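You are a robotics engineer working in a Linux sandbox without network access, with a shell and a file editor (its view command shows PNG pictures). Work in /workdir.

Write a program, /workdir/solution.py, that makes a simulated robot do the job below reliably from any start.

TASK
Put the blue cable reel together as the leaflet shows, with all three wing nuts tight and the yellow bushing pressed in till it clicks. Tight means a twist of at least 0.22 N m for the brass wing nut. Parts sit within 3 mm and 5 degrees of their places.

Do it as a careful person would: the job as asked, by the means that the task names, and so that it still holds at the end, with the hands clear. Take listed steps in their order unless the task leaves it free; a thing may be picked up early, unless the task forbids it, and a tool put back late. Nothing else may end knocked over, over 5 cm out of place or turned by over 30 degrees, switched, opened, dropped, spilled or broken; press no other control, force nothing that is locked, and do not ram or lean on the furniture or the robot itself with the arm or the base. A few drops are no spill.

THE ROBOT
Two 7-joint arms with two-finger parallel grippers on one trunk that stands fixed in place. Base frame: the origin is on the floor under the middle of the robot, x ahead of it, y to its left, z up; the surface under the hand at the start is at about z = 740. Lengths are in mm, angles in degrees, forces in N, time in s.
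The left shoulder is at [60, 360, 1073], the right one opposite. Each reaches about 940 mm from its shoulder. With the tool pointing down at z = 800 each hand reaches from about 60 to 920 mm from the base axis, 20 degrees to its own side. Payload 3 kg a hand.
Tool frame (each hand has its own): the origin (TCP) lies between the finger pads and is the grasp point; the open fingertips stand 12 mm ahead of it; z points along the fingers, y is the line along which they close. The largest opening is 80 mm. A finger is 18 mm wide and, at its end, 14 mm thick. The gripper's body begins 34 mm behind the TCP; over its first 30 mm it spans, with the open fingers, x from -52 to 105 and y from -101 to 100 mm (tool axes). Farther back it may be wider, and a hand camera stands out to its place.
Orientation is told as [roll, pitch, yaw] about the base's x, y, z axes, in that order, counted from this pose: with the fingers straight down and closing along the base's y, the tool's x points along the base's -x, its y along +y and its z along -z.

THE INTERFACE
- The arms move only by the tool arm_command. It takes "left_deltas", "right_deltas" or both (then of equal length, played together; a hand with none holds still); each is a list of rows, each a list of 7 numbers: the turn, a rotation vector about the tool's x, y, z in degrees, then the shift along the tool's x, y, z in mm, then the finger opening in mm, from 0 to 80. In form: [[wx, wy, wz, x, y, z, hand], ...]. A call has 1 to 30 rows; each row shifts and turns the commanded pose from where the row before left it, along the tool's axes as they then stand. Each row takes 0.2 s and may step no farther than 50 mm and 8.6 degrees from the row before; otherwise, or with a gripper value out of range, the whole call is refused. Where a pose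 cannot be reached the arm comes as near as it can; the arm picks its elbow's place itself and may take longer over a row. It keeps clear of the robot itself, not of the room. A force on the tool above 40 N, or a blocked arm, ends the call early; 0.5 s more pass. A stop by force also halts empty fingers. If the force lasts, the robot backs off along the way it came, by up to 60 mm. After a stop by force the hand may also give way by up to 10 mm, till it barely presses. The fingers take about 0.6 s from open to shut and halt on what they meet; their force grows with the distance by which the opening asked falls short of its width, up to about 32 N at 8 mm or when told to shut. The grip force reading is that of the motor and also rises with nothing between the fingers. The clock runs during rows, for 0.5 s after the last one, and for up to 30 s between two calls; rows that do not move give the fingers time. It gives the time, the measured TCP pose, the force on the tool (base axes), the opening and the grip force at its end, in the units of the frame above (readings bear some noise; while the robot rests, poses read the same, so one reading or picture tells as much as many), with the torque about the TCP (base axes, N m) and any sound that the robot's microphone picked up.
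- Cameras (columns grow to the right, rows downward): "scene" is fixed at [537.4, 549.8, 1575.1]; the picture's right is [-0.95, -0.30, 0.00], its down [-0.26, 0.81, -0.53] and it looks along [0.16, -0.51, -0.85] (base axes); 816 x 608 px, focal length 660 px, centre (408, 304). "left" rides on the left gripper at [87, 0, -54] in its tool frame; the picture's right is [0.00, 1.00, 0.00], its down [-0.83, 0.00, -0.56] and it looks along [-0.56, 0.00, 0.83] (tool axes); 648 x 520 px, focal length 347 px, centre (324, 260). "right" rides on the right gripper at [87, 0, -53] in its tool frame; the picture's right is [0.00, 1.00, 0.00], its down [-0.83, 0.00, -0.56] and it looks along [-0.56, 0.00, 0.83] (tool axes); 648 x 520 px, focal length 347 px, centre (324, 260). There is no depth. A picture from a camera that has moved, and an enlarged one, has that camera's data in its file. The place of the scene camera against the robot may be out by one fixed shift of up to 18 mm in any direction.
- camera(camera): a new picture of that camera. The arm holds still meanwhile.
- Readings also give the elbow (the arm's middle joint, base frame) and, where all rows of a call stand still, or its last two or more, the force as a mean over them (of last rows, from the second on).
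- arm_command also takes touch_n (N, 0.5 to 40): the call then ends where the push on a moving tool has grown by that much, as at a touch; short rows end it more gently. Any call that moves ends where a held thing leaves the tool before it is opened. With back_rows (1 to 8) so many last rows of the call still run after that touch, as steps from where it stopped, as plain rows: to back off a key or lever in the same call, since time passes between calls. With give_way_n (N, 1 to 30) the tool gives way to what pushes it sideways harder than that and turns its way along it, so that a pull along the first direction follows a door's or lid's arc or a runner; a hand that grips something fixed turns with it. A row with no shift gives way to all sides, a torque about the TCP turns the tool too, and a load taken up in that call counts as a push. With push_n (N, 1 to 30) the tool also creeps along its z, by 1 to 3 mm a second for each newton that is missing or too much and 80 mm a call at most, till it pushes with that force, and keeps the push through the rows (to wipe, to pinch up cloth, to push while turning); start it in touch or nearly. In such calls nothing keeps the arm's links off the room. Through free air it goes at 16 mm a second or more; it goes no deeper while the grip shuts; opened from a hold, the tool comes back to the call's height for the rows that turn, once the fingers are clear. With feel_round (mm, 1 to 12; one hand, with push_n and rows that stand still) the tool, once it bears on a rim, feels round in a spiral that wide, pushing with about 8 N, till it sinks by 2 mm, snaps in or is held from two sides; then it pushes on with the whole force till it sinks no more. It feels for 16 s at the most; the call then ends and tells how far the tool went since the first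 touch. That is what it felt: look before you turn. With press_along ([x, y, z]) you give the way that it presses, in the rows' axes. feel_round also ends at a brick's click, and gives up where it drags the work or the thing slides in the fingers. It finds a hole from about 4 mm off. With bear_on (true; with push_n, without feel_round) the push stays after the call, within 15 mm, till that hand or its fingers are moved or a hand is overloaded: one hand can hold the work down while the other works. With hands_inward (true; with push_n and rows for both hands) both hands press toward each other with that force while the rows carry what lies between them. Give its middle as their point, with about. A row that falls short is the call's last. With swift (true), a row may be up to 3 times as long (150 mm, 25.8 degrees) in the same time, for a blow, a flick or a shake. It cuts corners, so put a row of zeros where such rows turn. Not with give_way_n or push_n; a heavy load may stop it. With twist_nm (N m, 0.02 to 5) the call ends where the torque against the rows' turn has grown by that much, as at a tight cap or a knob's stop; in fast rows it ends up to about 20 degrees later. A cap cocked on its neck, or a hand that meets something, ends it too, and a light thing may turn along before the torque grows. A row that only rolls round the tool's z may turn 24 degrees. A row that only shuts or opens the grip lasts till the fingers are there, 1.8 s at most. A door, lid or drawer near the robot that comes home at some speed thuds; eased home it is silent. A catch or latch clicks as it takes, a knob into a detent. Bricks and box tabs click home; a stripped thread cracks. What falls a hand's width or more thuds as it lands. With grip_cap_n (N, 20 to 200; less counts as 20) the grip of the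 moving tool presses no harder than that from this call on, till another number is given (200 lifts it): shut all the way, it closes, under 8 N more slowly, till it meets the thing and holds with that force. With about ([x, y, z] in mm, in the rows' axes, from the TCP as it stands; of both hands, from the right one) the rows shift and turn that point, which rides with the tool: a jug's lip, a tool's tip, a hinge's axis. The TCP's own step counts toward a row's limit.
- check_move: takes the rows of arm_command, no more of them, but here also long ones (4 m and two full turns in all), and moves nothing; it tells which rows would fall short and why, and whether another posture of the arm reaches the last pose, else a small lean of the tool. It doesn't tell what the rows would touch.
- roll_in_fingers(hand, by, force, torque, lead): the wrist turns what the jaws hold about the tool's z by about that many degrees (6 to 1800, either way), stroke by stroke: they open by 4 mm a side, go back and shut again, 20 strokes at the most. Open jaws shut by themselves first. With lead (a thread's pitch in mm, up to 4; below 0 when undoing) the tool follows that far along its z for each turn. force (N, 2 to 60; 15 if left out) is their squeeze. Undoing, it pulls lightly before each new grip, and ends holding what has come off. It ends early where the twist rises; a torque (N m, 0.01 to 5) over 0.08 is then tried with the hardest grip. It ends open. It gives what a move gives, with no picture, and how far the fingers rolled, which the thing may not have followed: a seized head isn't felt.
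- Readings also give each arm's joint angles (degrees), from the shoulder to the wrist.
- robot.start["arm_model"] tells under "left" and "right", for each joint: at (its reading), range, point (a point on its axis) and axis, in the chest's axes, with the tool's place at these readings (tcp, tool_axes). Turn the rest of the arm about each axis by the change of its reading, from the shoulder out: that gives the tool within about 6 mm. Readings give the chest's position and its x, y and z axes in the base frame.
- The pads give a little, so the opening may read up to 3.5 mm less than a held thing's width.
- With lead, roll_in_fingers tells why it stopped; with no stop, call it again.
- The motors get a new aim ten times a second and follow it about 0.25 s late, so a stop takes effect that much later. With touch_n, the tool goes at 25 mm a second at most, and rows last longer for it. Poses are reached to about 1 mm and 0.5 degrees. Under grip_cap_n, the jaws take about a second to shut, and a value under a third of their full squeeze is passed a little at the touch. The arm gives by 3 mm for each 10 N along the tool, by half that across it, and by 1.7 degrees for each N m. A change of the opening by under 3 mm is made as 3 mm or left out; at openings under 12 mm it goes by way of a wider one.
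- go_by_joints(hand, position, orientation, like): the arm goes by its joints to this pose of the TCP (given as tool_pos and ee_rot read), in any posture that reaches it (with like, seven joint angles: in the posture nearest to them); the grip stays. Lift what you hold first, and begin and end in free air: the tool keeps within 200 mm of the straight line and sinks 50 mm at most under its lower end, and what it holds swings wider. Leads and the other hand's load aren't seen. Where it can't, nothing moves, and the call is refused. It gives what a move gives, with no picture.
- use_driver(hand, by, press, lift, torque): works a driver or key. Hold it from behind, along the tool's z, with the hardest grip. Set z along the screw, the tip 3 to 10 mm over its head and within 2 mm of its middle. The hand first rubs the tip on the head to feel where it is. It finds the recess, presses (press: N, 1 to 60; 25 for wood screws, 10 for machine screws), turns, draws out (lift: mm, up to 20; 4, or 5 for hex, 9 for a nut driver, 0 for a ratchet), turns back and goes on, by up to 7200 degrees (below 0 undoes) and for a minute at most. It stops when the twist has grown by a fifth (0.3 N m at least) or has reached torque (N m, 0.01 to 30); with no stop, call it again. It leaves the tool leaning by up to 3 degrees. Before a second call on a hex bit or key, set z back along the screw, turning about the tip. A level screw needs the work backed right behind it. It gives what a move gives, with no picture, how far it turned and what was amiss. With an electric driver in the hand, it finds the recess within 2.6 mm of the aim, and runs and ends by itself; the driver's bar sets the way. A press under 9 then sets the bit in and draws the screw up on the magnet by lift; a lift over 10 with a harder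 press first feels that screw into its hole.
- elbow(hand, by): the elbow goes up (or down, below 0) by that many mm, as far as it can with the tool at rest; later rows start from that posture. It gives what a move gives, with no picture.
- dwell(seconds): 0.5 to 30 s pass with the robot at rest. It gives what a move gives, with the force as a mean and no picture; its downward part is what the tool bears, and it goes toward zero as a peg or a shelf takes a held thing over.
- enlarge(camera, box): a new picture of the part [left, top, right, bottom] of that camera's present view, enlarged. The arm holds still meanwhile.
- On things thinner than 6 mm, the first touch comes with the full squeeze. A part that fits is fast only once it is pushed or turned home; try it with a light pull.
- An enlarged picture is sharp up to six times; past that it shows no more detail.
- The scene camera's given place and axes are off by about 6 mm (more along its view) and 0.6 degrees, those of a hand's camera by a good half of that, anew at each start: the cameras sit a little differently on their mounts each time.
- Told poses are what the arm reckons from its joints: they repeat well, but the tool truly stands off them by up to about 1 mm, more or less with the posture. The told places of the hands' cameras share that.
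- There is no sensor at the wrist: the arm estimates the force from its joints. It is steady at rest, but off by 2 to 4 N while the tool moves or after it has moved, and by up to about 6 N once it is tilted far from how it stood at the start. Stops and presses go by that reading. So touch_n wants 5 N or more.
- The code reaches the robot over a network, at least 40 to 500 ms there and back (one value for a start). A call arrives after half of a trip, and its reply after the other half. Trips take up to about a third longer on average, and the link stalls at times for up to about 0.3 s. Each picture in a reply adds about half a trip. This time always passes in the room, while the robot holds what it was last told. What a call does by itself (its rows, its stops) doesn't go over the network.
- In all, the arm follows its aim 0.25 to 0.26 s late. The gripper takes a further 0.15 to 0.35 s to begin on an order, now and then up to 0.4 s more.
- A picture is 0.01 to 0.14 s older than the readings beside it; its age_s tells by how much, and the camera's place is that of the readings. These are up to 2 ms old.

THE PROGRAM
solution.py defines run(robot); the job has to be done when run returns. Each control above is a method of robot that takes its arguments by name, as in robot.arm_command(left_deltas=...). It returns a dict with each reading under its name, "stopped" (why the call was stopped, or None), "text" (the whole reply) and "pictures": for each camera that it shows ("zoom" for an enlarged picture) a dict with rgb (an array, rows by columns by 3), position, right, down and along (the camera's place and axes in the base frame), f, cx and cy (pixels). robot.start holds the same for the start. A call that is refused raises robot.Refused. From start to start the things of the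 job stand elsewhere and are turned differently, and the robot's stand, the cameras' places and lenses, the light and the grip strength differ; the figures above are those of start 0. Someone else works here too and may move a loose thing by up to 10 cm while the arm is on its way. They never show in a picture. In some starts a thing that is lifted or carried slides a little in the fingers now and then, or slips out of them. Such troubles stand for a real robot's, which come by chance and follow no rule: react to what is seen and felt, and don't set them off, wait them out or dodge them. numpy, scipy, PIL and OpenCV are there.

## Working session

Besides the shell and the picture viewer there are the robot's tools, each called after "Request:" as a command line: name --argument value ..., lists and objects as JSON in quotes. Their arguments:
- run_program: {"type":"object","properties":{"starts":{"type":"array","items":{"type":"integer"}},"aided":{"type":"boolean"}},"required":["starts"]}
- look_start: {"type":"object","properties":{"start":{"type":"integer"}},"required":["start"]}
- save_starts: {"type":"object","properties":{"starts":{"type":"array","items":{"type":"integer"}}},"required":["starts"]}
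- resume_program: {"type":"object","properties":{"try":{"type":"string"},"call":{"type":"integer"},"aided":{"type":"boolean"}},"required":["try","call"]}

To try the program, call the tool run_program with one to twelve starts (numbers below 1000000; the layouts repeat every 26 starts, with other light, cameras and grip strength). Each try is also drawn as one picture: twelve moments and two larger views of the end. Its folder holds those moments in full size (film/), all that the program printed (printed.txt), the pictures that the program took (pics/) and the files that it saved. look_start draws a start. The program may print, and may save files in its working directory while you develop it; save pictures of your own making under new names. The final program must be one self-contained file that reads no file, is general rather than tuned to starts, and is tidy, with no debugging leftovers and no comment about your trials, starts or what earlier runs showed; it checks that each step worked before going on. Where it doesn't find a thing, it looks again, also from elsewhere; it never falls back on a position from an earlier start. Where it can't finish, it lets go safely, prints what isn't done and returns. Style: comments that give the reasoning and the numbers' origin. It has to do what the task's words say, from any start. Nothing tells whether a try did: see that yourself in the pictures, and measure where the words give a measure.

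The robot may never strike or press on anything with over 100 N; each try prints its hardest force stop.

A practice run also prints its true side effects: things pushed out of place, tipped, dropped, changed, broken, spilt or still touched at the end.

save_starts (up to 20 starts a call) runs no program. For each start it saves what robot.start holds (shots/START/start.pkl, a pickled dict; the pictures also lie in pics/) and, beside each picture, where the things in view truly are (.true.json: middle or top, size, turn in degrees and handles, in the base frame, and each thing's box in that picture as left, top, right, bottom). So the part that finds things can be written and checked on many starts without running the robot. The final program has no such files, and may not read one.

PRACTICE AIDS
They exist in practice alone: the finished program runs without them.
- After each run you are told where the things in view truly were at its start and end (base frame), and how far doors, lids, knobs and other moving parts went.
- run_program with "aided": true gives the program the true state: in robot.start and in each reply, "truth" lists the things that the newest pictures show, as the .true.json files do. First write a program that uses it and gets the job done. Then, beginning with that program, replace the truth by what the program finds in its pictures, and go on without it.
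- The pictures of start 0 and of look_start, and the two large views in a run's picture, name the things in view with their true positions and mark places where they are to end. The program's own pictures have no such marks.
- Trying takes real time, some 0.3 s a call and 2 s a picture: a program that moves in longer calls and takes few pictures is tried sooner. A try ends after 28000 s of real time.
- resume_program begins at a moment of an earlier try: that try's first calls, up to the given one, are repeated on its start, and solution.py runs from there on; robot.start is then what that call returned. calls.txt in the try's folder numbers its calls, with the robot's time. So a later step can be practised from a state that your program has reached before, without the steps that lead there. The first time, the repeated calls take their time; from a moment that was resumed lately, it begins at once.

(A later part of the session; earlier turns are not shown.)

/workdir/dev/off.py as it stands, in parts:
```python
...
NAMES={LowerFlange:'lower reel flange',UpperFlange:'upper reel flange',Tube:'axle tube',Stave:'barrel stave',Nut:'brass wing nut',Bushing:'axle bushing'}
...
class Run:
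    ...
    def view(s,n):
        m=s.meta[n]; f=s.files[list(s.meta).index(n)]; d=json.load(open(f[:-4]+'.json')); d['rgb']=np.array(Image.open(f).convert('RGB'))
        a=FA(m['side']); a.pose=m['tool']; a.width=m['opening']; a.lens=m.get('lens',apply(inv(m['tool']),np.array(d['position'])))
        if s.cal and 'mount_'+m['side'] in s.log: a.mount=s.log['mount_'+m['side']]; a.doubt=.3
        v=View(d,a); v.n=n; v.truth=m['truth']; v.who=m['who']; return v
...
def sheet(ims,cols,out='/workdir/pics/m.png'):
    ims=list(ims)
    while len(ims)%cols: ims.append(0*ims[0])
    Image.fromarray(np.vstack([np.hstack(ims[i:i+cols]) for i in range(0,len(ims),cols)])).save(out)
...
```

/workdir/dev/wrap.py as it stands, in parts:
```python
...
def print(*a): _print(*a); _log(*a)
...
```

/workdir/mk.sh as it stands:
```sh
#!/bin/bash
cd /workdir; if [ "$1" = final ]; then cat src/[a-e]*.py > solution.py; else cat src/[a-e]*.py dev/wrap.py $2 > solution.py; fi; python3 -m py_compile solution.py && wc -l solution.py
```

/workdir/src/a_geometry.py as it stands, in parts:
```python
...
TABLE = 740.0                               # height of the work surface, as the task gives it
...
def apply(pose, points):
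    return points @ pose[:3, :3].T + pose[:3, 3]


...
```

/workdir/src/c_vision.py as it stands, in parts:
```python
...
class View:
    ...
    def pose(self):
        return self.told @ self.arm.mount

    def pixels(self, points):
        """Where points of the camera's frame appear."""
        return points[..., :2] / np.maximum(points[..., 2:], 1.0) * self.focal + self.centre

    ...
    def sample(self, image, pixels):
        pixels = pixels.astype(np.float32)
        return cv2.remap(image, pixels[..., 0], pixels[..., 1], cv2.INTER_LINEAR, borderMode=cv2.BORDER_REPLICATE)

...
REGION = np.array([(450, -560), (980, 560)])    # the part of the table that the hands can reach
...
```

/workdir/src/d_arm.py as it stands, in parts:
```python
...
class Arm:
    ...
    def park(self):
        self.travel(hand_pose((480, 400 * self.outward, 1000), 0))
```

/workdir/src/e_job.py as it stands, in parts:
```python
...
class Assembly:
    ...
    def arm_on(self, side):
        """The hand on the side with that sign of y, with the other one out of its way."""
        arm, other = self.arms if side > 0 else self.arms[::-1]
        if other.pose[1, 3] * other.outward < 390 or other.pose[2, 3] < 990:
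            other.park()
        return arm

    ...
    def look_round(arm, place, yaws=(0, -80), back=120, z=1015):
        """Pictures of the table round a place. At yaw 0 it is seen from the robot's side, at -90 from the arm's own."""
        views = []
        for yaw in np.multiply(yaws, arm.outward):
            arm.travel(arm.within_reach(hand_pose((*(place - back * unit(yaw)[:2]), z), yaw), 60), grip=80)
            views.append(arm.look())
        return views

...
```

```bash
cd /workdir && ls dev runs shots | head -120; cat dev/wrap.py dev/off.py dev/t5.py dev/sum.sh dev/ed.py
```

```text
dev:
base0.py
base1.py
brief.sh
c1.py
ed.py
g1.py
g2.py
g3.py
g4.py
geo.py
mock.py
mont.py
mountL.pkl
off.py
p0.pkl
res.sh
resid.py
show.py
state.py
sum.sh
t1.py
t2.py
t3.py
t4.py
t5.py
t6.py
t7.py
wrap.py
x1.py
x2.py
x3.py

runs:
002_start0
003_start0
004_start0
005_start0
006_start0
007_start0
008_start0
009_start0
010_start0
011_start0
012_start0
013_start0
014_start0
015_start0
016_start0
017_start0
018_start0
019_start0
020_start0
021_start0
022_start3
022_start4
023_start3
023_start4
024_start4
025_start4
026_start4
027_start4
028_start4
029_start4
030_start1
031_start1
032_start1
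033_start4
034_start4
035_start4
036_start4
037_start1
038_start2
038_start5

shots:
0
1
10
11
12
2
3
4
5
6
7
8
9


# ================= DEV WRAPPER =================
import pickle as _pk, sys as _sys, traceback as _tb, time as _time
np.set_printoptions(precision=1,suppress=True,linewidth=220)
_LOG=open('log.txt','w'); _print=print
def _log(*a): _print(*a,file=_LOG,flush=True)
def print(*a): _print(*a); _log(*a)
_T0=_time.time()
_S=dict(n=0,truth={},views=[],fits=[])
_NAMES={'lower flange':'lower reel flange','upper flange':'upper reel flange','axle tube':'axle tube','stave':'barrel stave','wing nut':'brass wing nut','bushing':'axle bushing'}
def _d(T): return '%s y%.1f t%.1f'%(T[:3,3],heading(T[:3,0]),tilt(T))
def _who(k=2):
    f=_sys._getframe(k); out=[]
    while f and len(out)<2:
        n=f.f_code.co_name
        if n not in('move','go','command','set_grip','rise','travel','<listcomp>','<lambda>','w','look','<genexpr>') and not n.startswith('_'): out.append(n)
        f=f.f_back
    return '<'.join(out)
class _Robot:
    def __init__(s,r): s.r=r; s.start=r.start; s.Refused=r.Refused
    def __getattr__(s,name):
        def w(**kw):
            r=getattr(s.r,name)(**kw); _S['n']+=1; _S['last']=r
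            if name=='camera':
                _S['truth']=r.get('truth',[])
                if not _S['views']: _log('camera keys',list(r))
            if name=='arm_command' and 'crack' in r['text']: _print('CRACK',_S['n'])
            if name=='check_move' and 'fall short' in r['text']: _log(_S['n'],'check',_who(),r['text'][:130].replace('\n',' '))
            return r
        return w
_cmd=Arm.command
def _command(s,rows,**kw):
    r=_cmd(s,rows,**kw)
    extra=[l for l in r['text'].split('\n') if not l.startswith(('t:','left_','right_','chest','left joints','right joints'))]
    y,l=yaw_and_lean(s.pose)
    if 'thud' in r['text'] or 'left the tool' in r['text']: _print('DROP',_S['n'],_who(),s.pose[:3,3])
    extra=[e.replace('the force on the tool changed by as much as was asked','touch').replace('; the commanded pose is now the measured one','') for e in extra]
    _log(_S['n'],s.side[0],_who(),s.pose[:3,3],'y%.1f l%.1f'%(y,norm(l)),'f',np.array(r[s.side+'_force']),'m%.2f'%r[s.side+'_ft_torque'][2],'w',s.width,'g',s.squeeze,'q7 %d'%r[s.side+'_joint angles'][6],'t%d r%d'%(r['t'],_time.time()-_T0),' '.join(extra)[:260])
    return r
Arm.command=_command
_look=Arm.look
def _lk(s):
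    v=_look(s); v.n=_S['n']; v.truth=_S['truth']
    _S['views'].append(dict(n=v.n,side=s.side,tool=v.tool,opening=v.opening,truth=v.truth,who=_who(),mount=s.mount,lens=s.lens)); return v
Arm.look=_lk
def _err(part,T,v):
    ts=[t for t in getattr(v,'truth',[]) if t['name']==_NAMES.get(part.name)]
    if not ts: return ''
    c=apply(T,np.array([-3.9 if part is Stave else 0,0,part.height/2])); t=min(ts,key=lambda t:norm(c-t['centre']))
    ye=wrap(heading(T[:3,0])-t['yaw']-(90 if part is Stave else 0),part.symmetry) if part.symmetry else 0
    return 'ERR %s y%.1f truetilt %s'%(c-t['centre'],ye,t.get('tilt'))
_fit=fit
def fit(part,view,pose,sigma,others=(),frame=None):
    T,sh=_fit(part,view,pose,sigma,others,frame); who=_who(); views=[view]
    if _S['fits'] and _S['fits'][-1]['views']==[view.n] and abs(_S['fits'][-1]['T']-T).max()<.3: return T,sh
    _S['fits'].append(dict(part=part.name,views=[v.n for v in views],T=T,T0=pose,share=sh,who=who,others=[(p.name,q) for p,q in others]))
    if 'detect' not in who and 'guesses' not in who: _log('    fit',who,part.name,[v.n for v in views],'%.2f'%sh,_d(T),_err(part,T,views[-1]),('inhand %s %s'%((inv(frame)@T)[:3,3],turn_of(inv(frame)@T@inv(pose)@frame)) if frame is not None else ''))
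    return T,sh
_fa=Assembly.find_again
def _find_again(s,t):
    _fa(s,t); _log('    FOUND',t.part.name,_d(t.pose),'z2 %.2f xup %.2f'%(t.pose[2,2],t.pose[2,0]),_err(t.part,t.pose,type('v',(),dict(truth=_S['truth']))))
Assembly.find_again=_find_again
_fall=fit_all
def fit_all(part,views,pose,others):
    T,sh=_fall(part,views,pose,others); _S['fits'].append(dict(part=part.name,views=[v.n for v in views],T=T,T0=pose,share=sh,who='all',others=[(p.name,q) for p,q in others]))
    if sh>.45: _log('      all',part.name,'%.2f'%sh,_d(T),_err(part,T,views[-1]))
    return T,sh
_ch=Assembly.choose_hold
def _choose_hold(s,arm,t,holds,targets):
    h,T=_ch(s,arm,t,holds,targets)
    if h: _log('    HOLD',arm.side,t.part.name,'cost %.0f w%.0f lean %.0f -> %.0f'%(h.cost,h.width,tilt(t.pose@h.pose),tilt(T@h.pose)),_d(T))
    return h,T
Assembly.choose_hold=_choose_hold
_cal=calibrate
def calibrate(views,pose):
    T,sh=_cal(views,pose); m=views[0].arm.mount
    _log('    CAL',views[0].arm.side,'%.2f'%sh,m[:3,3],np.round(turn_of(m),2).tolist(),_d(T),_err(LowerFlange,T,views[-1])); _S['mount_'+views[0].arm.side]=m
    return T,sh
_run=run
def _save(job,name):
    _S.setdefault('states',{})[_S['n']]=dict(name=name,reel=job.reel,fitted=[(p.name,q) for p,q in job.fitted],loose=[(t.part.name,t.pose) for t in job.loose],mounts=[a.mount for a in job.arms],grips=[a.grip for a in job.arms],extra={k:v for k,v in vars(job).items() if k=='stave_side'})
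    _log('== STATE',_S['n'],name)
def _load(job,st):
    P={p.name:p for p in(LowerFlange,UpperFlange,Tube,Stave,Nut,Bushing,Comb)}
    job.reel=np.array(st['reel']); job.fitted=[(P[p],np.array(q)) for p,q in st['fitted']]; job.loose=[Thing(P[p],np.array(q)) for p,q in st['loose']]
    for a,m,g in zip(job.arms,st['mounts'],st['grips']): a.mount=np.array(m); a.doubt=.3; a.grip=g; _S['mount_'+a.side]=a.mount
    for k,v in st['extra'].items(): setattr(job,k,v)
for _n in('calibrate_cameras','fit_tube','fit_stave','fit_upper_flange','fit_nut','fit_bushing','recover'):
    def _mk(f,n=_n):
        def g(s,*a):
            try: r=f(s,*a)
            except Astray as e:
                _log('!! ASTRAY',n,e,_d(e.thing.pose),'line',[x.name for x in _tb.extract_tb(e.__traceback__)][1:]); _print('astray',_S['n'],n,e); _save(s,'astray %d'%s.loose.index(e.thing)); raise
            except Stuck as e:
                _log('!! STUCK',n,e,'line',[x.name for x in _tb.extract_tb(e.__traceback__)][1:]); _print('stuck',_S['n'],n,e); _save(s,'stuck'); raise
            _save(s,n); return r
        g.__name__='_g'; return g
    setattr(Assembly,_n,_mk(getattr(Assembly,_n)))
def _resume(robot,st):
    job=Assembly(robot); _load(job,st)
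    job.survey=job.draw_reel_near=job.calibrate_cameras=lambda: None
    return job
def _truth(arm,*names):
    v=arm.look(); _log('   TRUE',[(t['name'][-5:],t['centre'],t['yaw'],t.get('tilt')) for t in v.truth if any(n in t['name'] for n in names)]); return v
_sg=Arm.set_grip
def _set_grip(s,o):
    _sg(s,o)
    if o==24 and globals().get('TRUTH',1) and s.robot.start.get('truth'): _truth(s,'wing nut','upper')
Arm.set_grip=_set_grip
def run(robot):
    try: globals().get('experiment',_run)(_Robot(robot))
    except Exception: print(_tb.format_exc()[-700:])
    _S.pop('last',None); _pk.dump(_S,open('log.pkl','wb'))
import sys,json,glob,pickle,time,os
from PIL import Image
exec(''.join(open(f).read() for f in sorted(glob.glob('/workdir/src/[a-e]*.py'))))
if os.path.exists('/workdir/pics/m.png'): os.remove('/workdir/pics/m.png')
np.set_printoptions(precision=2,suppress=True,linewidth=200)
PARTS={p.name:p for p in(LowerFlange,UpperFlange,Tube,Stave,Nut,Bushing,Rod,Comb)}
NAMES={LowerFlange:'lower reel flange',UpperFlange:'upper reel flange',Tube:'axle tube',Stave:'barrel stave',Nut:'brass wing nut',Bushing:'axle bushing'}
class FA:
    def __init__(s,side): s.mount=np.eye(4); s.side=side; s.doubt=4
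class Run:
    def __init__(s,n,cal=True,start=''):
        s.dir=glob.glob('/workdir/runs/%03d_start%s'%(n,start or '*'))[0]; s.log=pickle.load(open(glob.glob(s.dir+'/**/log.pkl',recursive=True)[0],'rb')); s.meta={m['n']:m for m in s.log['views']}; s.cal=cal; s.files=sorted((f for f in glob.glob(s.dir+'/pics/*.png') if not os.path.basename(f).startswith('000') and 'scene' not in f),key=lambda f:int(os.path.basename(f).split('_')[0])); s.fits=s.log['fits']; s.files=s.files[len(s.files)-len(s.meta):]
    def view(s,n):
        m=s.meta[n]; f=s.files[list(s.meta).index(n)]; d=json.load(open(f[:-4]+'.json')); d['rgb']=np.array(Image.open(f).convert('RGB'))
        a=FA(m['side']); a.pose=m['tool']; a.width=m['opening']; a.lens=m.get('lens',apply(inv(m['tool']),np.array(d['position'])))
        if s.cal and 'mount_'+m['side'] in s.log: a.mount=s.log['mount_'+m['side']]; a.doubt=.3
        v=View(d,a); v.n=n; v.truth=m['truth']; v.who=m['who']; return v
def truepose(part,t):
    T=upright(t['centre'],t['foot_top_z'][0],t['yaw']+(90 if part is Stave else 0))
    return T@nudge(x=3.9) if part is Stave else T
def overlay(v,items,S=1.0,others=(),gain=1,box=None):
    im=cv2.resize(np.clip(v.rgb[...,:3]*gain,0,255).astype(np.uint8),None,fx=S,fy=S,interpolation=cv2.INTER_CUBIC)
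    for j,(part,pose) in enumerate(items):
        E=v.visible_edges(part,pose,others)
        if not len(E): continue
        T=inv(v.pose)@pose; at=v.project(T,E)[0]; m,n,s=v.match(T,E,2); ok=(norm(m-at,axis=1)<1.2)&(s>2*FAINT)
        for q,o in zip((at+.5)*S-.5,ok): cv2.circle(im,(int(q[0]*16),int(q[1]*16)),16,(0,255,0) if o else (255,0,0),-1,cv2.LINE_AA,4)
    if box: im=im[int(box[1]*S):int(box[3]*S),int(box[0]*S):int(box[2]*S)].copy()
    cv2.putText(im,str(v.n),(4,14),0,0.5,(255,0,255),1)
    return im
def sheet(ims,cols,out='/workdir/pics/m.png'):
    ims=list(ims)
    while len(ims)%cols: ims.append(0*ims[0])
    Image.fromarray(np.vstack([np.hstack(ims[i:i+cols]) for i in range(0,len(ims),cols)])).save(out)
def desc(T): return 'xyz %s yaw %.1f tilt %.1f'%(T[:3,3],heading(T[:3,0]),tilt(T))
exec(open('/workdir/dev/off.py').read())
for a in sys.argv[1:]:
    R=Run(int(a.split(':')[0]),cal=False,start=(a+':').split(':')[1]); vs=[R.view(n) for n in list(R.meta)[:4]]
    truth={tuple(t['centre']):t for v in vs for t in v.truth}
    for part,count in {LowerFlange: 1, UpperFlange: 1, Tube: 1, Stave: 6, Nut: 3, Bushing: 1}.items():
        t0=time.time(); tr=[truepose(part,t) for t in truth.values() if t['name']==NAMES[part]]
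        f=Assembly.detect(part,vs,count+2)
        ranks=[[int(min(apart(g,t) for t in tr)<12) for g in scan(part,v,748 if part is Stave else 740,count+2)] for v in vs] if part not in(Nut,Bushing) else ''
        print(a,part.name,[round(min(apart(g,t) for t in tr)) for g in f],'%.0fs'%(time.time()-t0),' '.join(''.join(map(str,r)) for r in ranks))
#!/bin/bash
# sum.sh RUN: the short story of a run
for f in $(ls /workdir/runs/$1*/log.txt); do echo "#### $f"
grep -hE "FOUND|STUCK|ASTRAY|Stopped|DROP|thud|crack|drag_free<|check |snap|out of reach|force on the tool|Error" $f | sed 's/; the commanded.*//; s/ f \[[^]]*\]//; s/stops so far.* N//' | cut -c1-${W:-170} | head -${N:-24}
grep -hE "HOLD" $f | sed -E 's/ *HOLD (.)[a-z]* .*(...) cost ([0-9]+) w[0-9]+ lean ([0-9]+) -> ([0-9]+).*/\1:\2:\3:\4/' | tr '\n' ' '; echo
grep -hE "^== STATE" $f | awk '{printf "%s:%s ",$3,$4}' | sed 's/fit_//g'; echo
python3 - $f <<'P'
import re,sys
L=open(sys.argv[1]).read().split('\n'); out=[]; prev=None
for l in L:
    m=re.match(r'(\d+) (.) screw_down\S* \[(.*?)\] y(\S+) .* m(\S+) w (\S+)',l)
    if m:
        c=(m[1],float(m[4]),float(m[5]),float(m[6]))
        if prev and prev[3]<7 and c[3]>20 and int(c[0])==int(prev[0])+1: out.append('%s:%.2f/w%.1f'%(c[0],prev[2]-c[2],prev[3]))
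        prev=c
print('twists',*out)
print('min shares',{k:min([float(m[1]) for l in L if (m:=re.search(k+r' \[\d+\] (\S+)',l))] or [9]) for k in('is_seated<check_reel stave','see_reel<bring lower flange','see_reel<bring upper flange')},'lowers',sum('lower<' in l and 'touch' in l for l in L))
P
done
def sub(f,a,b,n=1):
    f='/workdir/'+f; s=open(f).read()
    assert s.count(a)>=1,('missing',a[:60]); assert n==0 or s.count(a)==n,('count',s.count(a),a[:60])
    open(f,'w').write(s.replace(a,b))
def between(f,a,b,new):
    f='/workdir/'+f; s=open(f).read(); i=s.index(a); j=s.index(b,i) if b else len(s)
    open(f,'w').write(s[:i]+new+s[j:])
A,B,C,D,E='src/a_geometry.py','src/b_parts.py','src/c_vision.py','src/d_arm.py','src/e_job.py'
```

```bash
cd /workdir && cat > dev/x4.py <<'E'
def experiment(robot):
    job=Assembly(robot); vs=[]
    for side in (-1,1):
        vs+=job.look_round(job.arm_on(side),np.array([710,side*230]))
    for arm in job.arms: arm.park()
E
./mk.sh dev dev/x4.py
```

```text
1883 solution.py
```

Request:
run_program --starts '[0,3,6,7,8,9,10,11,12,27,28,30]' --aided true

```text
start 0: the program ran to its end; ended at 20 s after 12 calls; force stops 0; side effects: none; picture: runs/039_start0/film.png
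truly, at the start (base frame, mm): lower reel flange middle [765.0, 8.0, 801.0], turned -101.0 degrees; barrel stave middle [698.0, 344.0, 795.0], turned -73.0 degrees; barrel stave middle [759.0, 362.0, 795.0], turned -73.0 degrees; barrel stave middle [819.0, 381.0, 795.0], turned -73.0 degrees; barrel stave middle [729.0, 244.0, 795.0], turned -73.0 degrees; barrel stave middle [789.0, 263.0, 795.0], turned -73.0 degrees; barrel stave middle [849.0, 281.0, 795.0], turned -73.0 degrees; axle tube middle [620.0, 215.0, 785.0], turned -95.0 degrees; upper reel flange middle [829.0, -282.0, 755.0], turned -84.0 degrees; axle bushing middle [652.0, -250.0, 751.0], turned -75.0 degrees; brass wing nut middle [578.0, 243.0, 749.0], turned -91.0 degrees; brass wing nut middle [566.0, 371.0, 749.0], turned -105.0 degrees; brass wing nut middle [648.0, -346.0, 749.0], turned -108.0 degrees; stave comb middle [775.0, 313.0, 752.0], turned -73.0 degrees
truly, at the end (base frame, mm): lower reel flange middle [765.0, 8.0, 801.0], turned -101.0 degrees; barrel stave middle [698.0, 344.0, 795.0], turned -73.0 degrees; barrel stave middle [759.0, 362.0, 795.0], turned -73.0 degrees; barrel stave middle [819.0, 381.0, 795.0], turned -73.0 degrees; barrel stave middle [729.0, 244.0, 795.0], turned -73.0 degrees; barrel stave middle [789.0, 263.0, 795.0], turned -73.0 degrees; barrel stave middle [849.0, 281.0, 795.0], turned -73.0 degrees; axle tube middle [620.0, 215.0, 785.0], turned -95.0 degrees; upper reel flange middle [829.0, -282.0, 755.0], turned -84.0 degrees; axle bushing middle [652.0, -250.0, 751.0], turned -75.0 degrees; brass wing nut middle [578.0, 243.0, 749.0], turned -91.0 degrees; brass wing nut middle [566.0, 371.0, 749.0], turned -105.0 degrees; brass wing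 nut middle [648.0, -346.0, 749.0], turned -108.0 degrees; stave comb middle [775.0, 313.0, 752.0], turned -73.0 degrees

start 3: the program ran to its end; ended at 20 s after 12 calls; force stops 0; side effects: none; picture: runs/039_start3/film.png
truly, at the start (base frame, mm): lower reel flange middle [710.0, 10.0, 801.0], turned -108.0 degrees; barrel stave middle [732.0, 370.0, 795.0], turned -107.0 degrees; barrel stave middle [793.0, 352.0, 795.0], turned -107.0 degrees; barrel stave middle [853.0, 334.0, 795.0], turned -107.0 degrees; barrel stave middle [702.0, 271.0, 795.0], turned -107.0 degrees; barrel stave middle [762.0, 253.0, 795.0], turned -107.0 degrees; barrel stave middle [823.0, 234.0, 795.0], turned -107.0 degrees; axle tube middle [601.0, 231.0, 785.0], turned -94.0 degrees; upper reel flange middle [812.0, -316.0, 755.0], turned -83.0 degrees; axle bushing middle [576.0, -189.0, 751.0], turned -75.0 degrees; brass wing nut middle [567.0, 290.0, 749.0], turned -72.0 degrees; brass wing nut middle [593.0, 365.0, 749.0], turned -80.0 degrees; brass wing nut middle [610.0, -319.0, 749.0], turned -129.0 degrees
truly, at the end (base frame, mm): lower reel flange middle [710.0, 10.0, 801.0], turned -108.0 degrees; barrel stave middle [732.0, 370.0, 795.0], turned -107.0 degrees; barrel stave middle [793.0, 352.0, 795.0], turned -107.0 degrees; barrel stave middle [853.0, 334.0, 795.0], turned -107.0 degrees; barrel stave middle [702.0, 271.0, 795.0], turned -107.0 degrees; barrel stave middle [762.0, 253.0, 795.0], turned -107.0 degrees; barrel stave middle [823.0, 234.0, 795.0], turned -107.0 degrees; axle tube middle [601.0, 231.0, 785.0], turned -94.0 degrees; upper reel flange middle [812.0, -316.0, 755.0], turned -83.0 degrees; axle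 bushing middle [576.0, -189.0, 751.0], turned -75.0 degrees; brass wing nut middle [567.0, 290.0, 749.0], turned -72.0 degrees; brass wing nut middle [593.0, 365.0, 749.0], turned -80.0 degrees; brass wing nut middle [610.0, -319.0, 749.0], turned -129.0 degrees; stave comb middle [779.0, 302.0, 752.0], turned -107.0 degrees

start 6: the program ran to its end; ended at 19 s after 12 calls; force stops 0; side effects: none; picture: runs/039_start6/film.png
truly, at the start (base frame, mm): lower reel flange middle [752.0, 43.0, 801.0], turned -90.0 degrees; barrel stave middle [724.0, 334.0, 795.0], turned -82.0 degrees; barrel stave middle [786.0, 343.0, 795.0], turned -82.0 degrees; barrel stave middle [849.0, 353.0, 795.0], turned -82.0 degrees; barrel stave middle [739.0, 231.0, 795.0], turned -82.0 degrees; barrel stave middle [802.0, 241.0, 795.0], turned -82.0 degrees; barrel stave middle [864.0, 250.0, 795.0], turned -82.0 degrees; axle tube middle [581.0, 97.0, 785.0], turned -104.0 degrees; upper reel flange middle [803.0, -218.0, 755.0], turned -91.0 degrees; axle bushing middle [617.0, -122.0, 751.0], turned -118.0 degrees; brass wing nut middle [660.0, 293.0, 749.0], turned -96.0 degrees; brass wing nut middle [626.0, 391.0, 749.0], turned -68.0 degrees; brass wing nut middle [587.0, -227.0, 749.0], turned -60.0 degrees; stave comb middle [795.0, 292.0, 752.0], turned -82.0 degrees
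truly, at the end (base frame, mm): lower reel flange middle [752.0, 43.0, 801.0], turned -90.0 degrees; barrel stave middle [724.0, 334.0, 795.0], turned -82.0 degrees; barrel stave middle [786.0, 343.0, 795.0], turned -82.0 degrees; barrel stave middle [849.0, 353.0, 795.0], turned -82.0 degrees; barrel stave middle [739.0, 231.0, 795.0], turned -82.0 degrees; barrel stave middle [802.0, 241.0, 795.0], turned -82.0 degrees; barrel stave middle [864.0, 250.0, 795.0], turned -82.0 degrees; axle tube middle [581.0, 97.0, 785.0], turned -104.0 degrees; upper reel flange middle [803.0, -218.0, 755.0], turned -91.0 degrees; axle bushing middle [617.0, -122.0, 751.0], turned -118.0 degrees; brass wing nut middle [660.0, 293.0, 749.0], turned -96.0 degrees; brass wing nut middle [626.0, 391.0, 749.0], turned -68.0 degrees; brass wing nut middle [587.0, -227.0, 749.0], turned -60.0 degrees; stave comb middle [795.0, 292.0, 752.0], turned -82.0 degrees

start 7: the program ran to its end; ended at 19 s after 11 calls; force stops 0; side effects: none; picture: runs/039_start7/film.png
truly, at the start (base frame, mm): lower reel flange middle [747.0, 7.0, 801.0], turned -86.0 degrees; barrel stave middle [734.0, 346.0, 795.0], turned -60.0 degrees; barrel stave middle [789.0, 377.0, 795.0], turned -60.0 degrees; barrel stave middle [844.0, 408.0, 795.0], turned -60.0 degrees; barrel stave middle [786.0, 255.0, 795.0], turned -60.0 degrees; barrel stave middle [841.0, 287.0, 795.0], turned -60.0 degrees; barrel stave middle [895.0, 318.0, 795.0], turned -60.0 degrees; axle tube middle [631.0, 178.0, 785.0], turned -69.0 degrees; upper reel flange middle [789.0, -327.0, 755.0], turned -88.0 degrees; axle bushing middle [617.0, -209.0, 751.0], turned -93.0 degrees; brass wing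 nut middle [580.0, 311.0, 749.0], turned -87.0 degrees; brass wing nut middle [586.0, 241.0, 749.0], turned -75.0 degrees; brass wing nut middle [585.0, -272.0, 749.0], turned -87.0 degrees
truly, at the end (base frame, mm): lower reel flange middle [747.0, 7.0, 801.0], turned -86.0 degrees; barrel stave middle [734.0, 346.0, 795.0], turned -60.0 degrees; barrel stave middle [789.0, 377.0, 795.0], turned -60.0 degrees; barrel stave middle [844.0, 408.0, 795.0], turned -60.0 degrees; barrel stave middle [786.0, 255.0, 795.0], turned -60.0 degrees; barrel stave middle [841.0, 287.0, 795.0], turned -60.0 degrees; barrel stave middle [895.0, 318.0, 795.0], turned -60.0 degrees; axle tube middle [631.0, 178.0, 785.0], turned -69.0 degrees; upper reel flange middle [789.0, -327.0, 755.0], turned -88.0 degrees; axle bushing middle [617.0, -209.0, 751.0], turned -93.0 degrees; brass wing nut middle [580.0, 311.0, 749.0], turned -87.0 degrees; brass wing nut middle [586.0, 241.0, 749.0], turned -75.0 degrees; brass wing nut middle [585.0, -272.0, 749.0], turned -87.0 degrees; stave comb middle [816.0, 332.0, 752.0], turned -60.0 degrees

start 8: the program ran to its end; ended at 18 s after 12 calls; force stops 0; side effects: none; picture: runs/039_start8/film.png
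truly, at the start (base frame, mm): lower reel flange middle [728.0, 27.0, 801.0], turned -81.0 degrees; barrel stave middle [710.0, 368.0, 795.0], turned -81.0 degrees; barrel stave middle [772.0, 377.0, 795.0], turned -81.0 degrees; barrel stave middle [835.0, 387.0, 795.0], turned -81.0 degrees; barrel stave middle [726.0, 265.0, 795.0], turned -81.0 degrees; barrel stave middle [788.0, 275.0, 795.0], turned -81.0 degrees; barrel stave middle [850.0, 284.0, 795.0], turned -81.0 degrees; axle tube middle [626.0, 206.0, 785.0], turned -92.0 degrees; upper reel flange middle [801.0, -281.0, 755.0], turned -80.0 degrees; axle bushing middle [622.0, -195.0, 751.0], turned -105.0 degrees; brass wing nut middle [634.0, 291.0, 749.0], turned -109.0 degrees; brass wing nut middle [632.0, 371.0, 749.0], turned -77.0 degrees; brass wing nut middle [615.0, -267.0, 749.0], turned -59.0 degrees; stave comb middle [781.0, 326.0, 752.0], turned -81.0 degrees
truly, at the end (base frame, mm): lower reel flange middle [728.0, 27.0, 801.0], turned -81.0 degrees; barrel stave middle [710.0, 368.0, 795.0], turned -81.0 degrees; barrel stave middle [772.0, 377.0, 795.0], turned -81.0 degrees; barrel stave middle [835.0, 387.0, 795.0], turned -81.0 degrees; barrel stave middle [726.0, 265.0, 795.0], turned -81.0 degrees; barrel stave middle [788.0, 275.0, 795.0], turned -81.0 degrees; barrel stave middle [850.0, 284.0, 795.0], turned -81.0 degrees; axle tube middle [626.0, 206.0, 785.0], turned -92.0 degrees; upper reel flange middle [801.0, -281.0, 755.0], turned -80.0 degrees; axle bushing middle [622.0, -195.0, 751.0], turned -105.0 degrees; brass wing nut middle [634.0, 291.0, 749.0], turned -109.0 degrees; brass wing nut middle [632.0, 371.0, 749.0], turned -77.0 degrees; brass wing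 nut middle [615.0, -267.0, 749.0], turned -59.0 degrees; stave comb middle [781.0, 326.0, 752.0], turned -81.0 degrees

start 9: the program ran to its end; ended at 18 s after 12 calls; force stops 0; side effects: none; picture: runs/039_start9/film.png
truly, at the start (base frame, mm): lower reel flange middle [739.0, 19.0, 801.0], turned -79.0 degrees; barrel stave middle [754.0, 396.0, 795.0], turned -110.0 degrees; barrel stave middle [813.0, 374.0, 795.0], turned -110.0 degrees; barrel stave middle [872.0, 353.0, 795.0], turned -110.0 degrees; barrel stave middle [718.0, 298.0, 795.0], turned -110.0 degrees; barrel stave middle [777.0, 277.0, 795.0], turned -110.0 degrees; barrel stave middle [836.0, 255.0, 795.0], turned -110.0 degrees; axle tube middle [632.0, 200.0, 785.0], turned -104.0 degrees; upper reel flange middle [801.0, -316.0, 755.0], turned -70.0 degrees; axle bushing middle [587.0, -186.0, 751.0], turned -93.0 degrees; brass wing nut middle [570.0, 207.0, 749.0], turned -81.0 degrees; brass wing nut middle [566.0, 357.0, 749.0], turned -113.0 degrees; brass wing nut middle [607.0, -275.0, 749.0], turned -119.0 degrees
truly, at the end (base frame, mm): lower reel flange middle [739.0, 19.0, 801.0], turned -79.0 degrees; barrel stave middle [754.0, 396.0, 795.0], turned -110.0 degrees; barrel stave middle [813.0, 374.0, 795.0], turned -110.0 degrees; barrel stave middle [872.0, 353.0, 795.0], turned -110.0 degrees; barrel stave middle [718.0, 298.0, 795.0], turned -110.0 degrees; barrel stave middle [777.0, 277.0, 795.0], turned -110.0 degrees; barrel stave middle [836.0, 255.0, 795.0], turned -110.0 degrees; axle tube middle [632.0, 200.0, 785.0], turned -104.0 degrees; upper reel flange middle [801.0, -316.0, 755.0], turned -70.0 degrees; axle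 bushing middle [587.0, -186.0, 751.0], turned -93.0 degrees; brass wing nut middle [570.0, 207.0, 749.0], turned -81.0 degrees; brass wing nut middle [566.0, 357.0, 749.0], turned -113.0 degrees; brass wing nut middle [607.0, -275.0, 749.0], turned -119.0 degrees; stave comb middle [796.0, 325.0, 752.0], turned -110.0 degrees

start 10: the program ran to its end; ended at 20 s after 12 calls; force stops 0; side effects: none; picture: runs/039_start10/film.png
truly, at the start (base frame, mm): lower reel flange middle [709.0, -21.0, 801.0], turned -89.0 degrees; barrel stave middle [722.0, 313.0, 795.0], turned -92.0 degrees; barrel stave middle [785.0, 311.0, 795.0], turned -92.0 degrees; barrel stave middle [848.0, 309.0, 795.0], turned -92.0 degrees; barrel stave middle [719.0, 209.0, 795.0], turned -92.0 degrees; barrel stave middle [782.0, 207.0, 795.0], turned -92.0 degrees; barrel stave middle [845.0, 205.0, 795.0], turned -92.0 degrees; axle tube middle [619.0, 165.0, 785.0], turned -96.0 degrees; upper reel flange middle [789.0, -318.0, 755.0], turned -93.0 degrees; axle bushing middle [603.0, -197.0, 751.0], turned -90.0 degrees; brass wing nut middle [593.0, 293.0, 749.0], turned -86.0 degrees; brass wing nut middle [654.0, 297.0, 749.0], turned -62.0 degrees; brass wing nut middle [581.0, -272.0, 749.0], turned -91.0 degrees; stave comb middle [785.0, 259.0, 752.0], turned -92.0 degrees
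truly, at the end (base frame, mm): lower reel flange middle [709.0, -21.0, 801.0], turned -89.0 degrees; barrel stave middle [722.0, 313.0, 795.0], turned -92.0 degrees; barrel stave middle [785.0, 311.0, 795.0], turned -92.0 degrees; barrel stave middle [848.0, 309.0, 795.0], turned -92.0 degrees; barrel stave middle [719.0, 209.0, 795.0], turned -92.0 degrees; barrel stave middle [782.0, 207.0, 795.0], turned -92.0 degrees; barrel stave middle [845.0, 205.0, 795.0], turned -92.0 degrees; axle tube middle [619.0, 165.0, 785.0], turned -96.0 degrees; upper reel flange middle [789.0, -318.0, 755.0], turned -93.0 degrees; axle bushing middle [603.0, -197.0, 751.0], turned -90.0 degrees; brass wing nut middle [593.0, 293.0, 749.0], turned -86.0 degrees; brass wing nut middle [654.0, 297.0, 749.0], turned -62.0 degrees; brass wing nut middle [581.0, -272.0, 749.0], turned -91.0 degrees; stave comb middle [785.0, 259.0, 752.0], turned -92.0 degrees

start 11: the program ran to its end; ended at 20 s after 12 calls; force stops 0; side effects: none; picture: runs/039_start11/film.png
truly, at the start (base frame, mm): lower reel flange middle [751.0, 31.0, 801.0], turned -90.0 degrees; barrel stave middle [725.0, 339.0, 795.0], turned -76.0 degrees; barrel stave middle [786.0, 354.0, 795.0], turned -76.0 degrees; barrel stave middle [848.0, 369.0, 795.0], turned -76.0 degrees; barrel stave middle [751.0, 238.0, 795.0], turned -76.0 degrees; barrel stave middle [812.0, 253.0, 795.0], turned -76.0 degrees; barrel stave middle [873.0, 268.0, 795.0], turned -76.0 degrees; axle tube middle [628.0, 188.0, 785.0], turned -68.0 degrees; upper reel flange middle [806.0, -347.0, 755.0], turned -107.0 degrees; axle bushing middle [576.0, -205.0, 751.0], turned -89.0 degrees; brass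 wing nut middle [581.0, 245.0, 749.0], turned -122.0 degrees; brass wing nut middle [612.0, 386.0, 749.0], turned -89.0 degrees; brass wing nut middle [622.0, -289.0, 749.0], turned -83.0 degrees; stave comb middle [800.0, 304.0, 752.0], turned -76.0 degrees
truly, at the end (base frame, mm): lower reel flange middle [751.0, 31.0, 801.0], turned -90.0 degrees; barrel stave middle [725.0, 339.0, 795.0], turned -76.0 degrees; barrel stave middle [786.0, 354.0, 795.0], turned -76.0 degrees; barrel stave middle [848.0, 369.0, 795.0], turned -76.0 degrees; barrel stave middle [751.0, 238.0, 795.0], turned -76.0 degrees; barrel stave middle [812.0, 253.0, 795.0], turned -76.0 degrees; barrel stave middle [873.0, 268.0, 795.0], turned -76.0 degrees; axle tube middle [628.0, 188.0, 785.0], turned -68.0 degrees; upper reel flange middle [806.0, -347.0, 755.0], turned -107.0 degrees; axle bushing middle [576.0, -205.0, 751.0], turned -89.0 degrees; brass wing nut middle [581.0, 245.0, 749.0], turned -122.0 degrees; brass wing nut middle [612.0, 386.0, 749.0], turned -89.0 degrees; brass wing nut middle [622.0, -289.0, 749.0], turned -83.0 degrees; stave comb middle [800.0, 304.0, 752.0], turned -76.0 degrees

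start 12: the program ran to its end; ended at 19 s after 11 calls; force stops 0; side effects: none; picture: runs/039_start12/film.png
truly, at the start (base frame, mm): lower reel flange middle [730.0, 21.0, 801.0], turned -103.0 degrees; barrel stave middle [686.0, 389.0, 795.0], turned -91.0 degrees; barrel stave middle [749.0, 388.0, 795.0], turned -91.0 degrees; barrel stave middle [812.0, 387.0, 795.0], turned -91.0 degrees; barrel stave middle [684.0, 285.0, 795.0], turned -91.0 degrees; barrel stave middle [747.0, 284.0, 795.0], turned -91.0 degrees; barrel stave middle [810.0, 283.0, 795.0], turned -91.0 degrees; axle tube middle [596.0, 228.0, 785.0], turned -102.0 degrees; upper reel flange middle [762.0, -345.0, 755.0], turned -91.0 degrees; axle bushing middle [707.0, -168.0, 751.0], turned -87.0 degrees; brass wing nut middle [668.0, 198.0, 749.0], turned -98.0 degrees; brass wing nut middle [568.0, 309.0, 749.0], turned -99.0 degrees; brass wing nut middle [573.0, -266.0, 749.0], turned -74.0 degrees
truly, at the end (base frame, mm): lower reel flange middle [730.0, 21.0, 801.0], turned -103.0 degrees; barrel stave middle [686.0, 389.0, 795.0], turned -91.0 degrees; barrel stave middle [749.0, 388.0, 795.0], turned -91.0 degrees; barrel stave middle [812.0, 387.0, 795.0], turned -91.0 degrees; barrel stave middle [684.0, 285.0, 795.0], turned -91.0 degrees; barrel stave middle [747.0, 284.0, 795.0], turned -91.0 degrees; barrel stave middle [810.0, 283.0, 795.0], turned -91.0 degrees; axle tube middle [596.0, 228.0, 785.0], turned -102.0 degrees; upper reel flange middle [762.0, -345.0, 755.0], turned -91.0 degrees; axle bushing middle [707.0, -168.0, 751.0], turned -87.0 degrees; brass wing nut middle [668.0, 198.0, 749.0], turned -98.0 degrees; brass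 wing nut middle [568.0, 309.0, 749.0], turned -99.0 degrees; brass wing nut middle [573.0, -266.0, 749.0], turned -74.0 degrees; stave comb middle [749.0, 336.0, 752.0], turned -91.0 degrees

start 27: the program ran to its end; ended at 21 s after 12 calls; force stops 0; side effects: none; picture: runs/039_start27/film.png
truly, at the start (base frame, mm): lower reel flange middle [788.0, 23.0, 801.0], turned -102.0 degrees; barrel stave middle [721.0, 380.0, 795.0], turned -90.0 degrees; barrel stave middle [784.0, 380.0, 795.0], turned -90.0 degrees; barrel stave middle [847.0, 381.0, 795.0], turned -90.0 degrees; barrel stave middle [721.0, 276.0, 795.0], turned -90.0 degrees; barrel stave middle [784.0, 276.0, 795.0], turned -90.0 degrees; barrel stave middle [847.0, 277.0, 795.0], turned -90.0 degrees; axle tube middle [586.0, 104.0, 785.0], turned -72.0 degrees; upper reel flange middle [820.0, -292.0, 755.0], turned -90.0 degrees; axle bushing middle [654.0, -192.0, 751.0], turned -116.0 degrees; brass wing nut middle [568.0, 273.0, 749.0], turned -126.0 degrees; brass wing nut middle [590.0, 345.0, 749.0], turned -87.0 degrees; brass wing nut middle [556.0, -160.0, 749.0], turned -87.0 degrees; stave comb middle [785.0, 328.0, 752.0], turned -90.0 degrees
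truly, at the end (base frame, mm): lower reel flange middle [788.0, 23.0, 801.0], turned -102.0 degrees; barrel stave middle [721.0, 380.0, 795.0], turned -90.0 degrees; barrel stave middle [784.0, 380.0, 795.0], turned -90.0 degrees; barrel stave middle [847.0, 381.0, 795.0], turned -90.0 degrees; barrel stave middle [721.0, 276.0, 795.0], turned -90.0 degrees; barrel stave middle [784.0, 276.0, 795.0], turned -90.0 degrees; barrel stave middle [847.0, 277.0, 795.0], turned -90.0 degrees; axle tube middle [586.0, 104.0, 785.0], turned -72.0 degrees; upper reel flange middle [820.0, -292.0, 755.0], turned -90.0 degrees; axle bushing middle [654.0, -192.0, 751.0], turned -116.0 degrees; brass wing nut middle [568.0, 273.0, 749.0], turned -126.0 degrees; brass wing nut middle [590.0, 345.0, 749.0], turned -87.0 degrees; brass wing nut middle [556.0, -160.0, 749.0], turned -87.0 degrees; stave comb middle [785.0, 328.0, 752.0], turned -90.0 degrees

start 28: the program ran to its end; ended at 20 s after 12 calls; force stops 0; side effects: none; picture: runs/039_start28/film.png
truly, at the start (base frame, mm): lower reel flange middle [725.0, 18.0, 801.0], turned -98.0 degrees; barrel stave middle [733.0, 374.0, 795.0], turned -69.0 degrees; barrel stave middle [792.0, 396.0, 795.0], turned -69.0 degrees; barrel stave middle [851.0, 418.0, 795.0], turned -69.0 degrees; barrel stave middle [770.0, 277.0, 795.0], turned -69.0 degrees; barrel stave middle [829.0, 299.0, 795.0], turned -69.0 degrees; barrel stave middle [888.0, 321.0, 795.0], turned -69.0 degrees; axle tube middle [642.0, 225.0, 785.0], turned -107.0 degrees; upper reel flange middle [824.0, -306.0, 755.0], turned -80.0 degrees; axle bushing middle [600.0, -175.0, 751.0], turned -75.0 degrees; brass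 wing nut middle [653.0, 289.0, 749.0], turned -73.0 degrees; brass wing nut middle [599.0, 307.0, 749.0], turned -105.0 degrees; brass wing nut middle [644.0, -234.0, 749.0], turned -109.0 degrees
truly, at the end (base frame, mm): lower reel flange middle [725.0, 18.0, 801.0], turned -98.0 degrees; barrel stave middle [733.0, 374.0, 795.0], turned -69.0 degrees; barrel stave middle [792.0, 396.0, 795.0], turned -69.0 degrees; barrel stave middle [851.0, 418.0, 795.0], turned -69.0 degrees; barrel stave middle [770.0, 277.0, 795.0], turned -69.0 degrees; barrel stave middle [829.0, 299.0, 795.0], turned -69.0 degrees; barrel stave middle [888.0, 321.0, 795.0], turned -69.0 degrees; axle tube middle [642.0, 225.0, 785.0], turned -107.0 degrees; upper reel flange middle [824.0, -306.0, 755.0], turned -80.0 degrees; axle bushing middle [600.0, -175.0, 751.0], turned -75.0 degrees; brass wing nut middle [653.0, 289.0, 749.0], turned -73.0 degrees; brass wing nut middle [599.0, 307.0, 749.0], turned -105.0 degrees; brass wing nut middle [644.0, -234.0, 749.0], turned -109.0 degrees; stave comb middle [812.0, 348.0, 752.0], turned -69.0 degrees

start 30: the program ran to its end; ended at 17 s after 11 calls; force stops 0; side effects: none; picture: runs/039_start30/film.png
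truly, at the start (base frame, mm): lower reel flange middle [724.0, 18.0, 801.0], turned -106.0 degrees; barrel stave middle [723.0, 373.0, 795.0], turned -88.0 degrees; barrel stave middle [786.0, 376.0, 795.0], turned -88.0 degrees; barrel stave middle [849.0, 378.0, 795.0], turned -88.0 degrees; barrel stave middle [728.0, 269.0, 795.0], turned -88.0 degrees; barrel stave middle [791.0, 272.0, 795.0], turned -88.0 degrees; barrel stave middle [854.0, 274.0, 795.0], turned -88.0 degrees; axle tube middle [596.0, 207.0, 785.0], turned -86.0 degrees; upper reel flange middle [783.0, -286.0, 755.0], turned -89.0 degrees; axle bushing middle [594.0, -177.0, 751.0], turned -65.0 degrees; brass wing nut middle [645.0, 218.0, 749.0], turned -120.0 degrees; brass wing nut middle [638.0, 282.0, 749.0], turned -72.0 degrees; brass wing nut middle [622.0, -308.0, 749.0], turned -111.0 degrees
truly, at the end (base frame, mm): lower reel flange middle [724.0, 18.0, 801.0], turned -106.0 degrees; barrel stave middle [723.0, 373.0, 795.0], turned -88.0 degrees; barrel stave middle [786.0, 376.0, 795.0], turned -88.0 degrees; barrel stave middle [849.0, 378.0, 795.0], turned -88.0 degrees; barrel stave middle [728.0, 269.0, 795.0], turned -88.0 degrees; barrel stave middle [791.0, 272.0, 795.0], turned -88.0 degrees; barrel stave middle [854.0, 274.0, 795.0], turned -88.0 degrees; axle tube middle [596.0, 207.0, 785.0], turned -86.0 degrees; upper reel flange middle [783.0, -286.0, 755.0], turned -89.0 degrees; axle bushing middle [594.0, -177.0, 751.0], turned -65.0 degrees; brass wing nut middle [645.0, 218.0, 749.0], turned -120.0 degrees; brass wing nut middle [638.0, 282.0, 749.0], turned -72.0 degrees; brass wing nut middle [622.0, -308.0, 749.0], turned -111.0 degrees; stave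 comb middle [790.0, 324.0, 752.0], turned -88.0 degrees
```

```bash
ls /workdir/runs | tail -13
```

```text
038_start5
039_start0
039_start10
039_start11
039_start12
039_start27
039_start28
039_start3
039_start30
039_start6
039_start7
039_start8
039_start9
```

```bash
cd /workdir && cat > dev/t8.py <<'E'
exec(open('/workdir/dev/off.py').read())
SETS=[(39,s) for s in '0 3 6 7 8 9 10 11 12 27 28 30'.split()]+[(37,'1'),(38,'2'),(38,'5'),(26,'4')]
def load(n,s):
    R=Run(n,cal=False,start=s); vs=[R.view(k) for k in list(R.meta)[:4]]
    truth={tuple(t['centre']):t for v in vs for t in v.truth}
    return vs,list(truth.values())
E
cat > /tmp/a.py <<'E'
exec(open('/workdir/dev/t8.py').read())
ims=[]
for n,s in SETS:
    vs,truth=load(n,s)
    nuts=[t for t in truth if t['name']==NAMES[Nut]]
    row=[]
    for t in nuts[:3]:
        c=np.array(t['centre'])
        for v in vs:
            if v.arm.side==('left' if c[1]>0 else 'right'):
                p=v.pixels(apply(inv(v.pose),c)).astype(int)
                im=np.pad(v.rgb,((400,400),(400,400),(0,0)))[p[1]+400-28:p[1]+400+28,p[0]+400-28:p[0]+400+28]
                if im.shape[:2]!=(56,56): im=np.zeros((56,56,4))
                row.append(cv2.resize(np.uint8(np.clip(im[...,:3],0,255)),None,fx=2,fy=2))
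    ims.append(np.hstack(row[:6]))
sheet(ims,2)
E
python3 /tmp/a.py
```

```text
(no output)
```

View /workdir/pics/m.png

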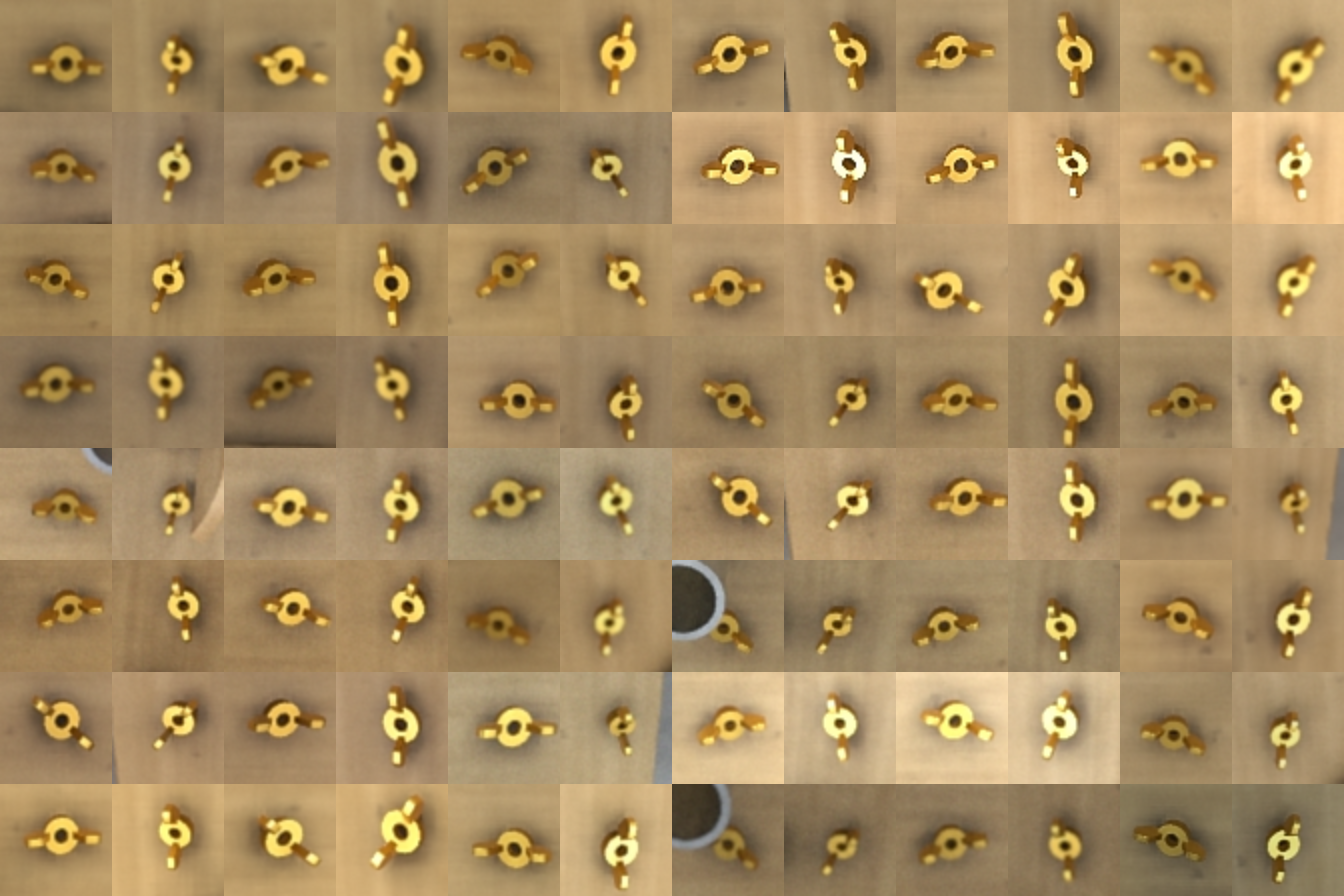

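```bash
cd /workdir && cat > /tmp/a.py <<'E'
exec(open('/workdir/dev/t8.py').read())
def plan_of(view,z):
    xs, ys = np.meshgrid(*(np.arange(*ends, dtype=float) for ends in REGION.T), indexing="ij")
    plane = np.stack([xs, ys, np.full_like(xs, z)], -1)
    pixels = view.pixels(apply(inv(view.pose), plane))
    return plane, view.sample(view.rgb, pixels), view.inside(pixels,3)
def resp(view,part,floor=TABLE,off=10,k=0.3):
    plane,plan,inside=plan_of(view,floor+part.height/2)
    w=plan[...,3]
    bg=np.median(w[inside&(w>10)])
    e=np.clip(w-bg-off,0,40)*inside
    r=cv2.GaussianBlur(e,(0,0),k*part.radius)-cv2.GaussianBlur(e,(0,0),3*k*part.radius)
    peaks=np.argwhere((r==maximum_filter(r,int(2*part.radius)))&(r>1))
    return [(r[tuple(c)],plane[tuple(c)]) for c in peaks]
for n,s in SETS:
    vs,truth=load(n,s)
    out=''
    for part in(Nut,):
        tr=[np.array(t['centre']) for t in truth if t['name']==NAMES[part]]
        oth=[np.array(t['centre']) for t in truth if t['name']==NAMES[Bushing]]
        for v in vs:
            P=[(r,p) for r,p in resp(v,part) if norm(p[:2]-v.pose[:2,3])<330]
            good=['%2d/%d'%(r,min(norm((p-t)[:2]) for t in tr)) for r,p in P if min(norm((p-t)[:2]) for t in tr)<15]
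            bad=sorted([int(r) for r,p in P if min(norm((p-t)[:2]) for t in tr)>=15 and min(norm((p-t)[:2]) for t in oth)>30])[::-1]
            out+=' | %s x%s'%(' '.join(good),','.join(map(str,bad[:4])))
    print(s,out)
E
python3 /tmp/a.py
```

```text
0  | 18/2 x | 13/3 x | 13/3 14/3 x2,1,1,1 | 14/5 14/5 x3,2,2,2
3  | 15/5 x | 11/6 x | 13/2 15/5 x2,2,2,2 | 15/9 14/5 x4,3,3,3
6  | 13/5 x | 12/12 x | 18/3 18/3 x2,2,2,2 | 12/2  9/3 x3,3,3,2
7  |  9/6 x |  7/11 x |  9/3 11/1 x3,3,3,3 | 10/12 13/12 x6,5,4,4
8  | 15/6 x | 10/8 x | 17/8 16/4 x3,3,3,2 | 14/0 12/2 x4,4,4,3
9  | 15/5 x | 12/8 x | 12/5 14/2 x2,2,2,2 | 12/2 16/6 x3,3,3,3
10  | 14/7 x | 14/3 x | 13/5 17/5 x2,2,2,1 | 13/7 13/6 x3,3,3,2
11  | 15/5 x |  9/3 x | 13/2 16/3 x2,2,2,2 | 14/5 13/5 x5,4,3,3
12  | 13/3 x | 10/8 x | 12/3 17/5 x3,2,2,2 | 10/7 12/7 x3,3,3,2
27  |  7/3 x | 14/8 x | 11/5 14/5 x4,3,2,2 |  8/12  7/6 x4,4,4,3
28  | 16/5 x |  9/6 x | 11/6 15/7 x3,3,2,2 |  8/12 10/10 x3,3,3,3
30  | 16/4 x |  9/7 x | 16/6 15/8 x3,2,1,1 | 12/2 16/1 x4,3,3,3
1  | 10/2 x | 17/8 x | 11/4 13/5 x3,2,2,2 | 10/10  8/10 x3,3,3,3
2  | 17/3 x | 11/5 x |  8/7 17/4 x3,3,2,2 |  5/6  6/4 x3,2,2,2
5  | 14/5 x |  9/4 x |  8/2 10/2 x7,3,3,2 |  8/9 12/12 x4,4,4,4
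4  | 17/1 x | 11/5 x | 14/2 13/3 x2,2,2,1 | 13/0 14/2 x3,3,3,3
```

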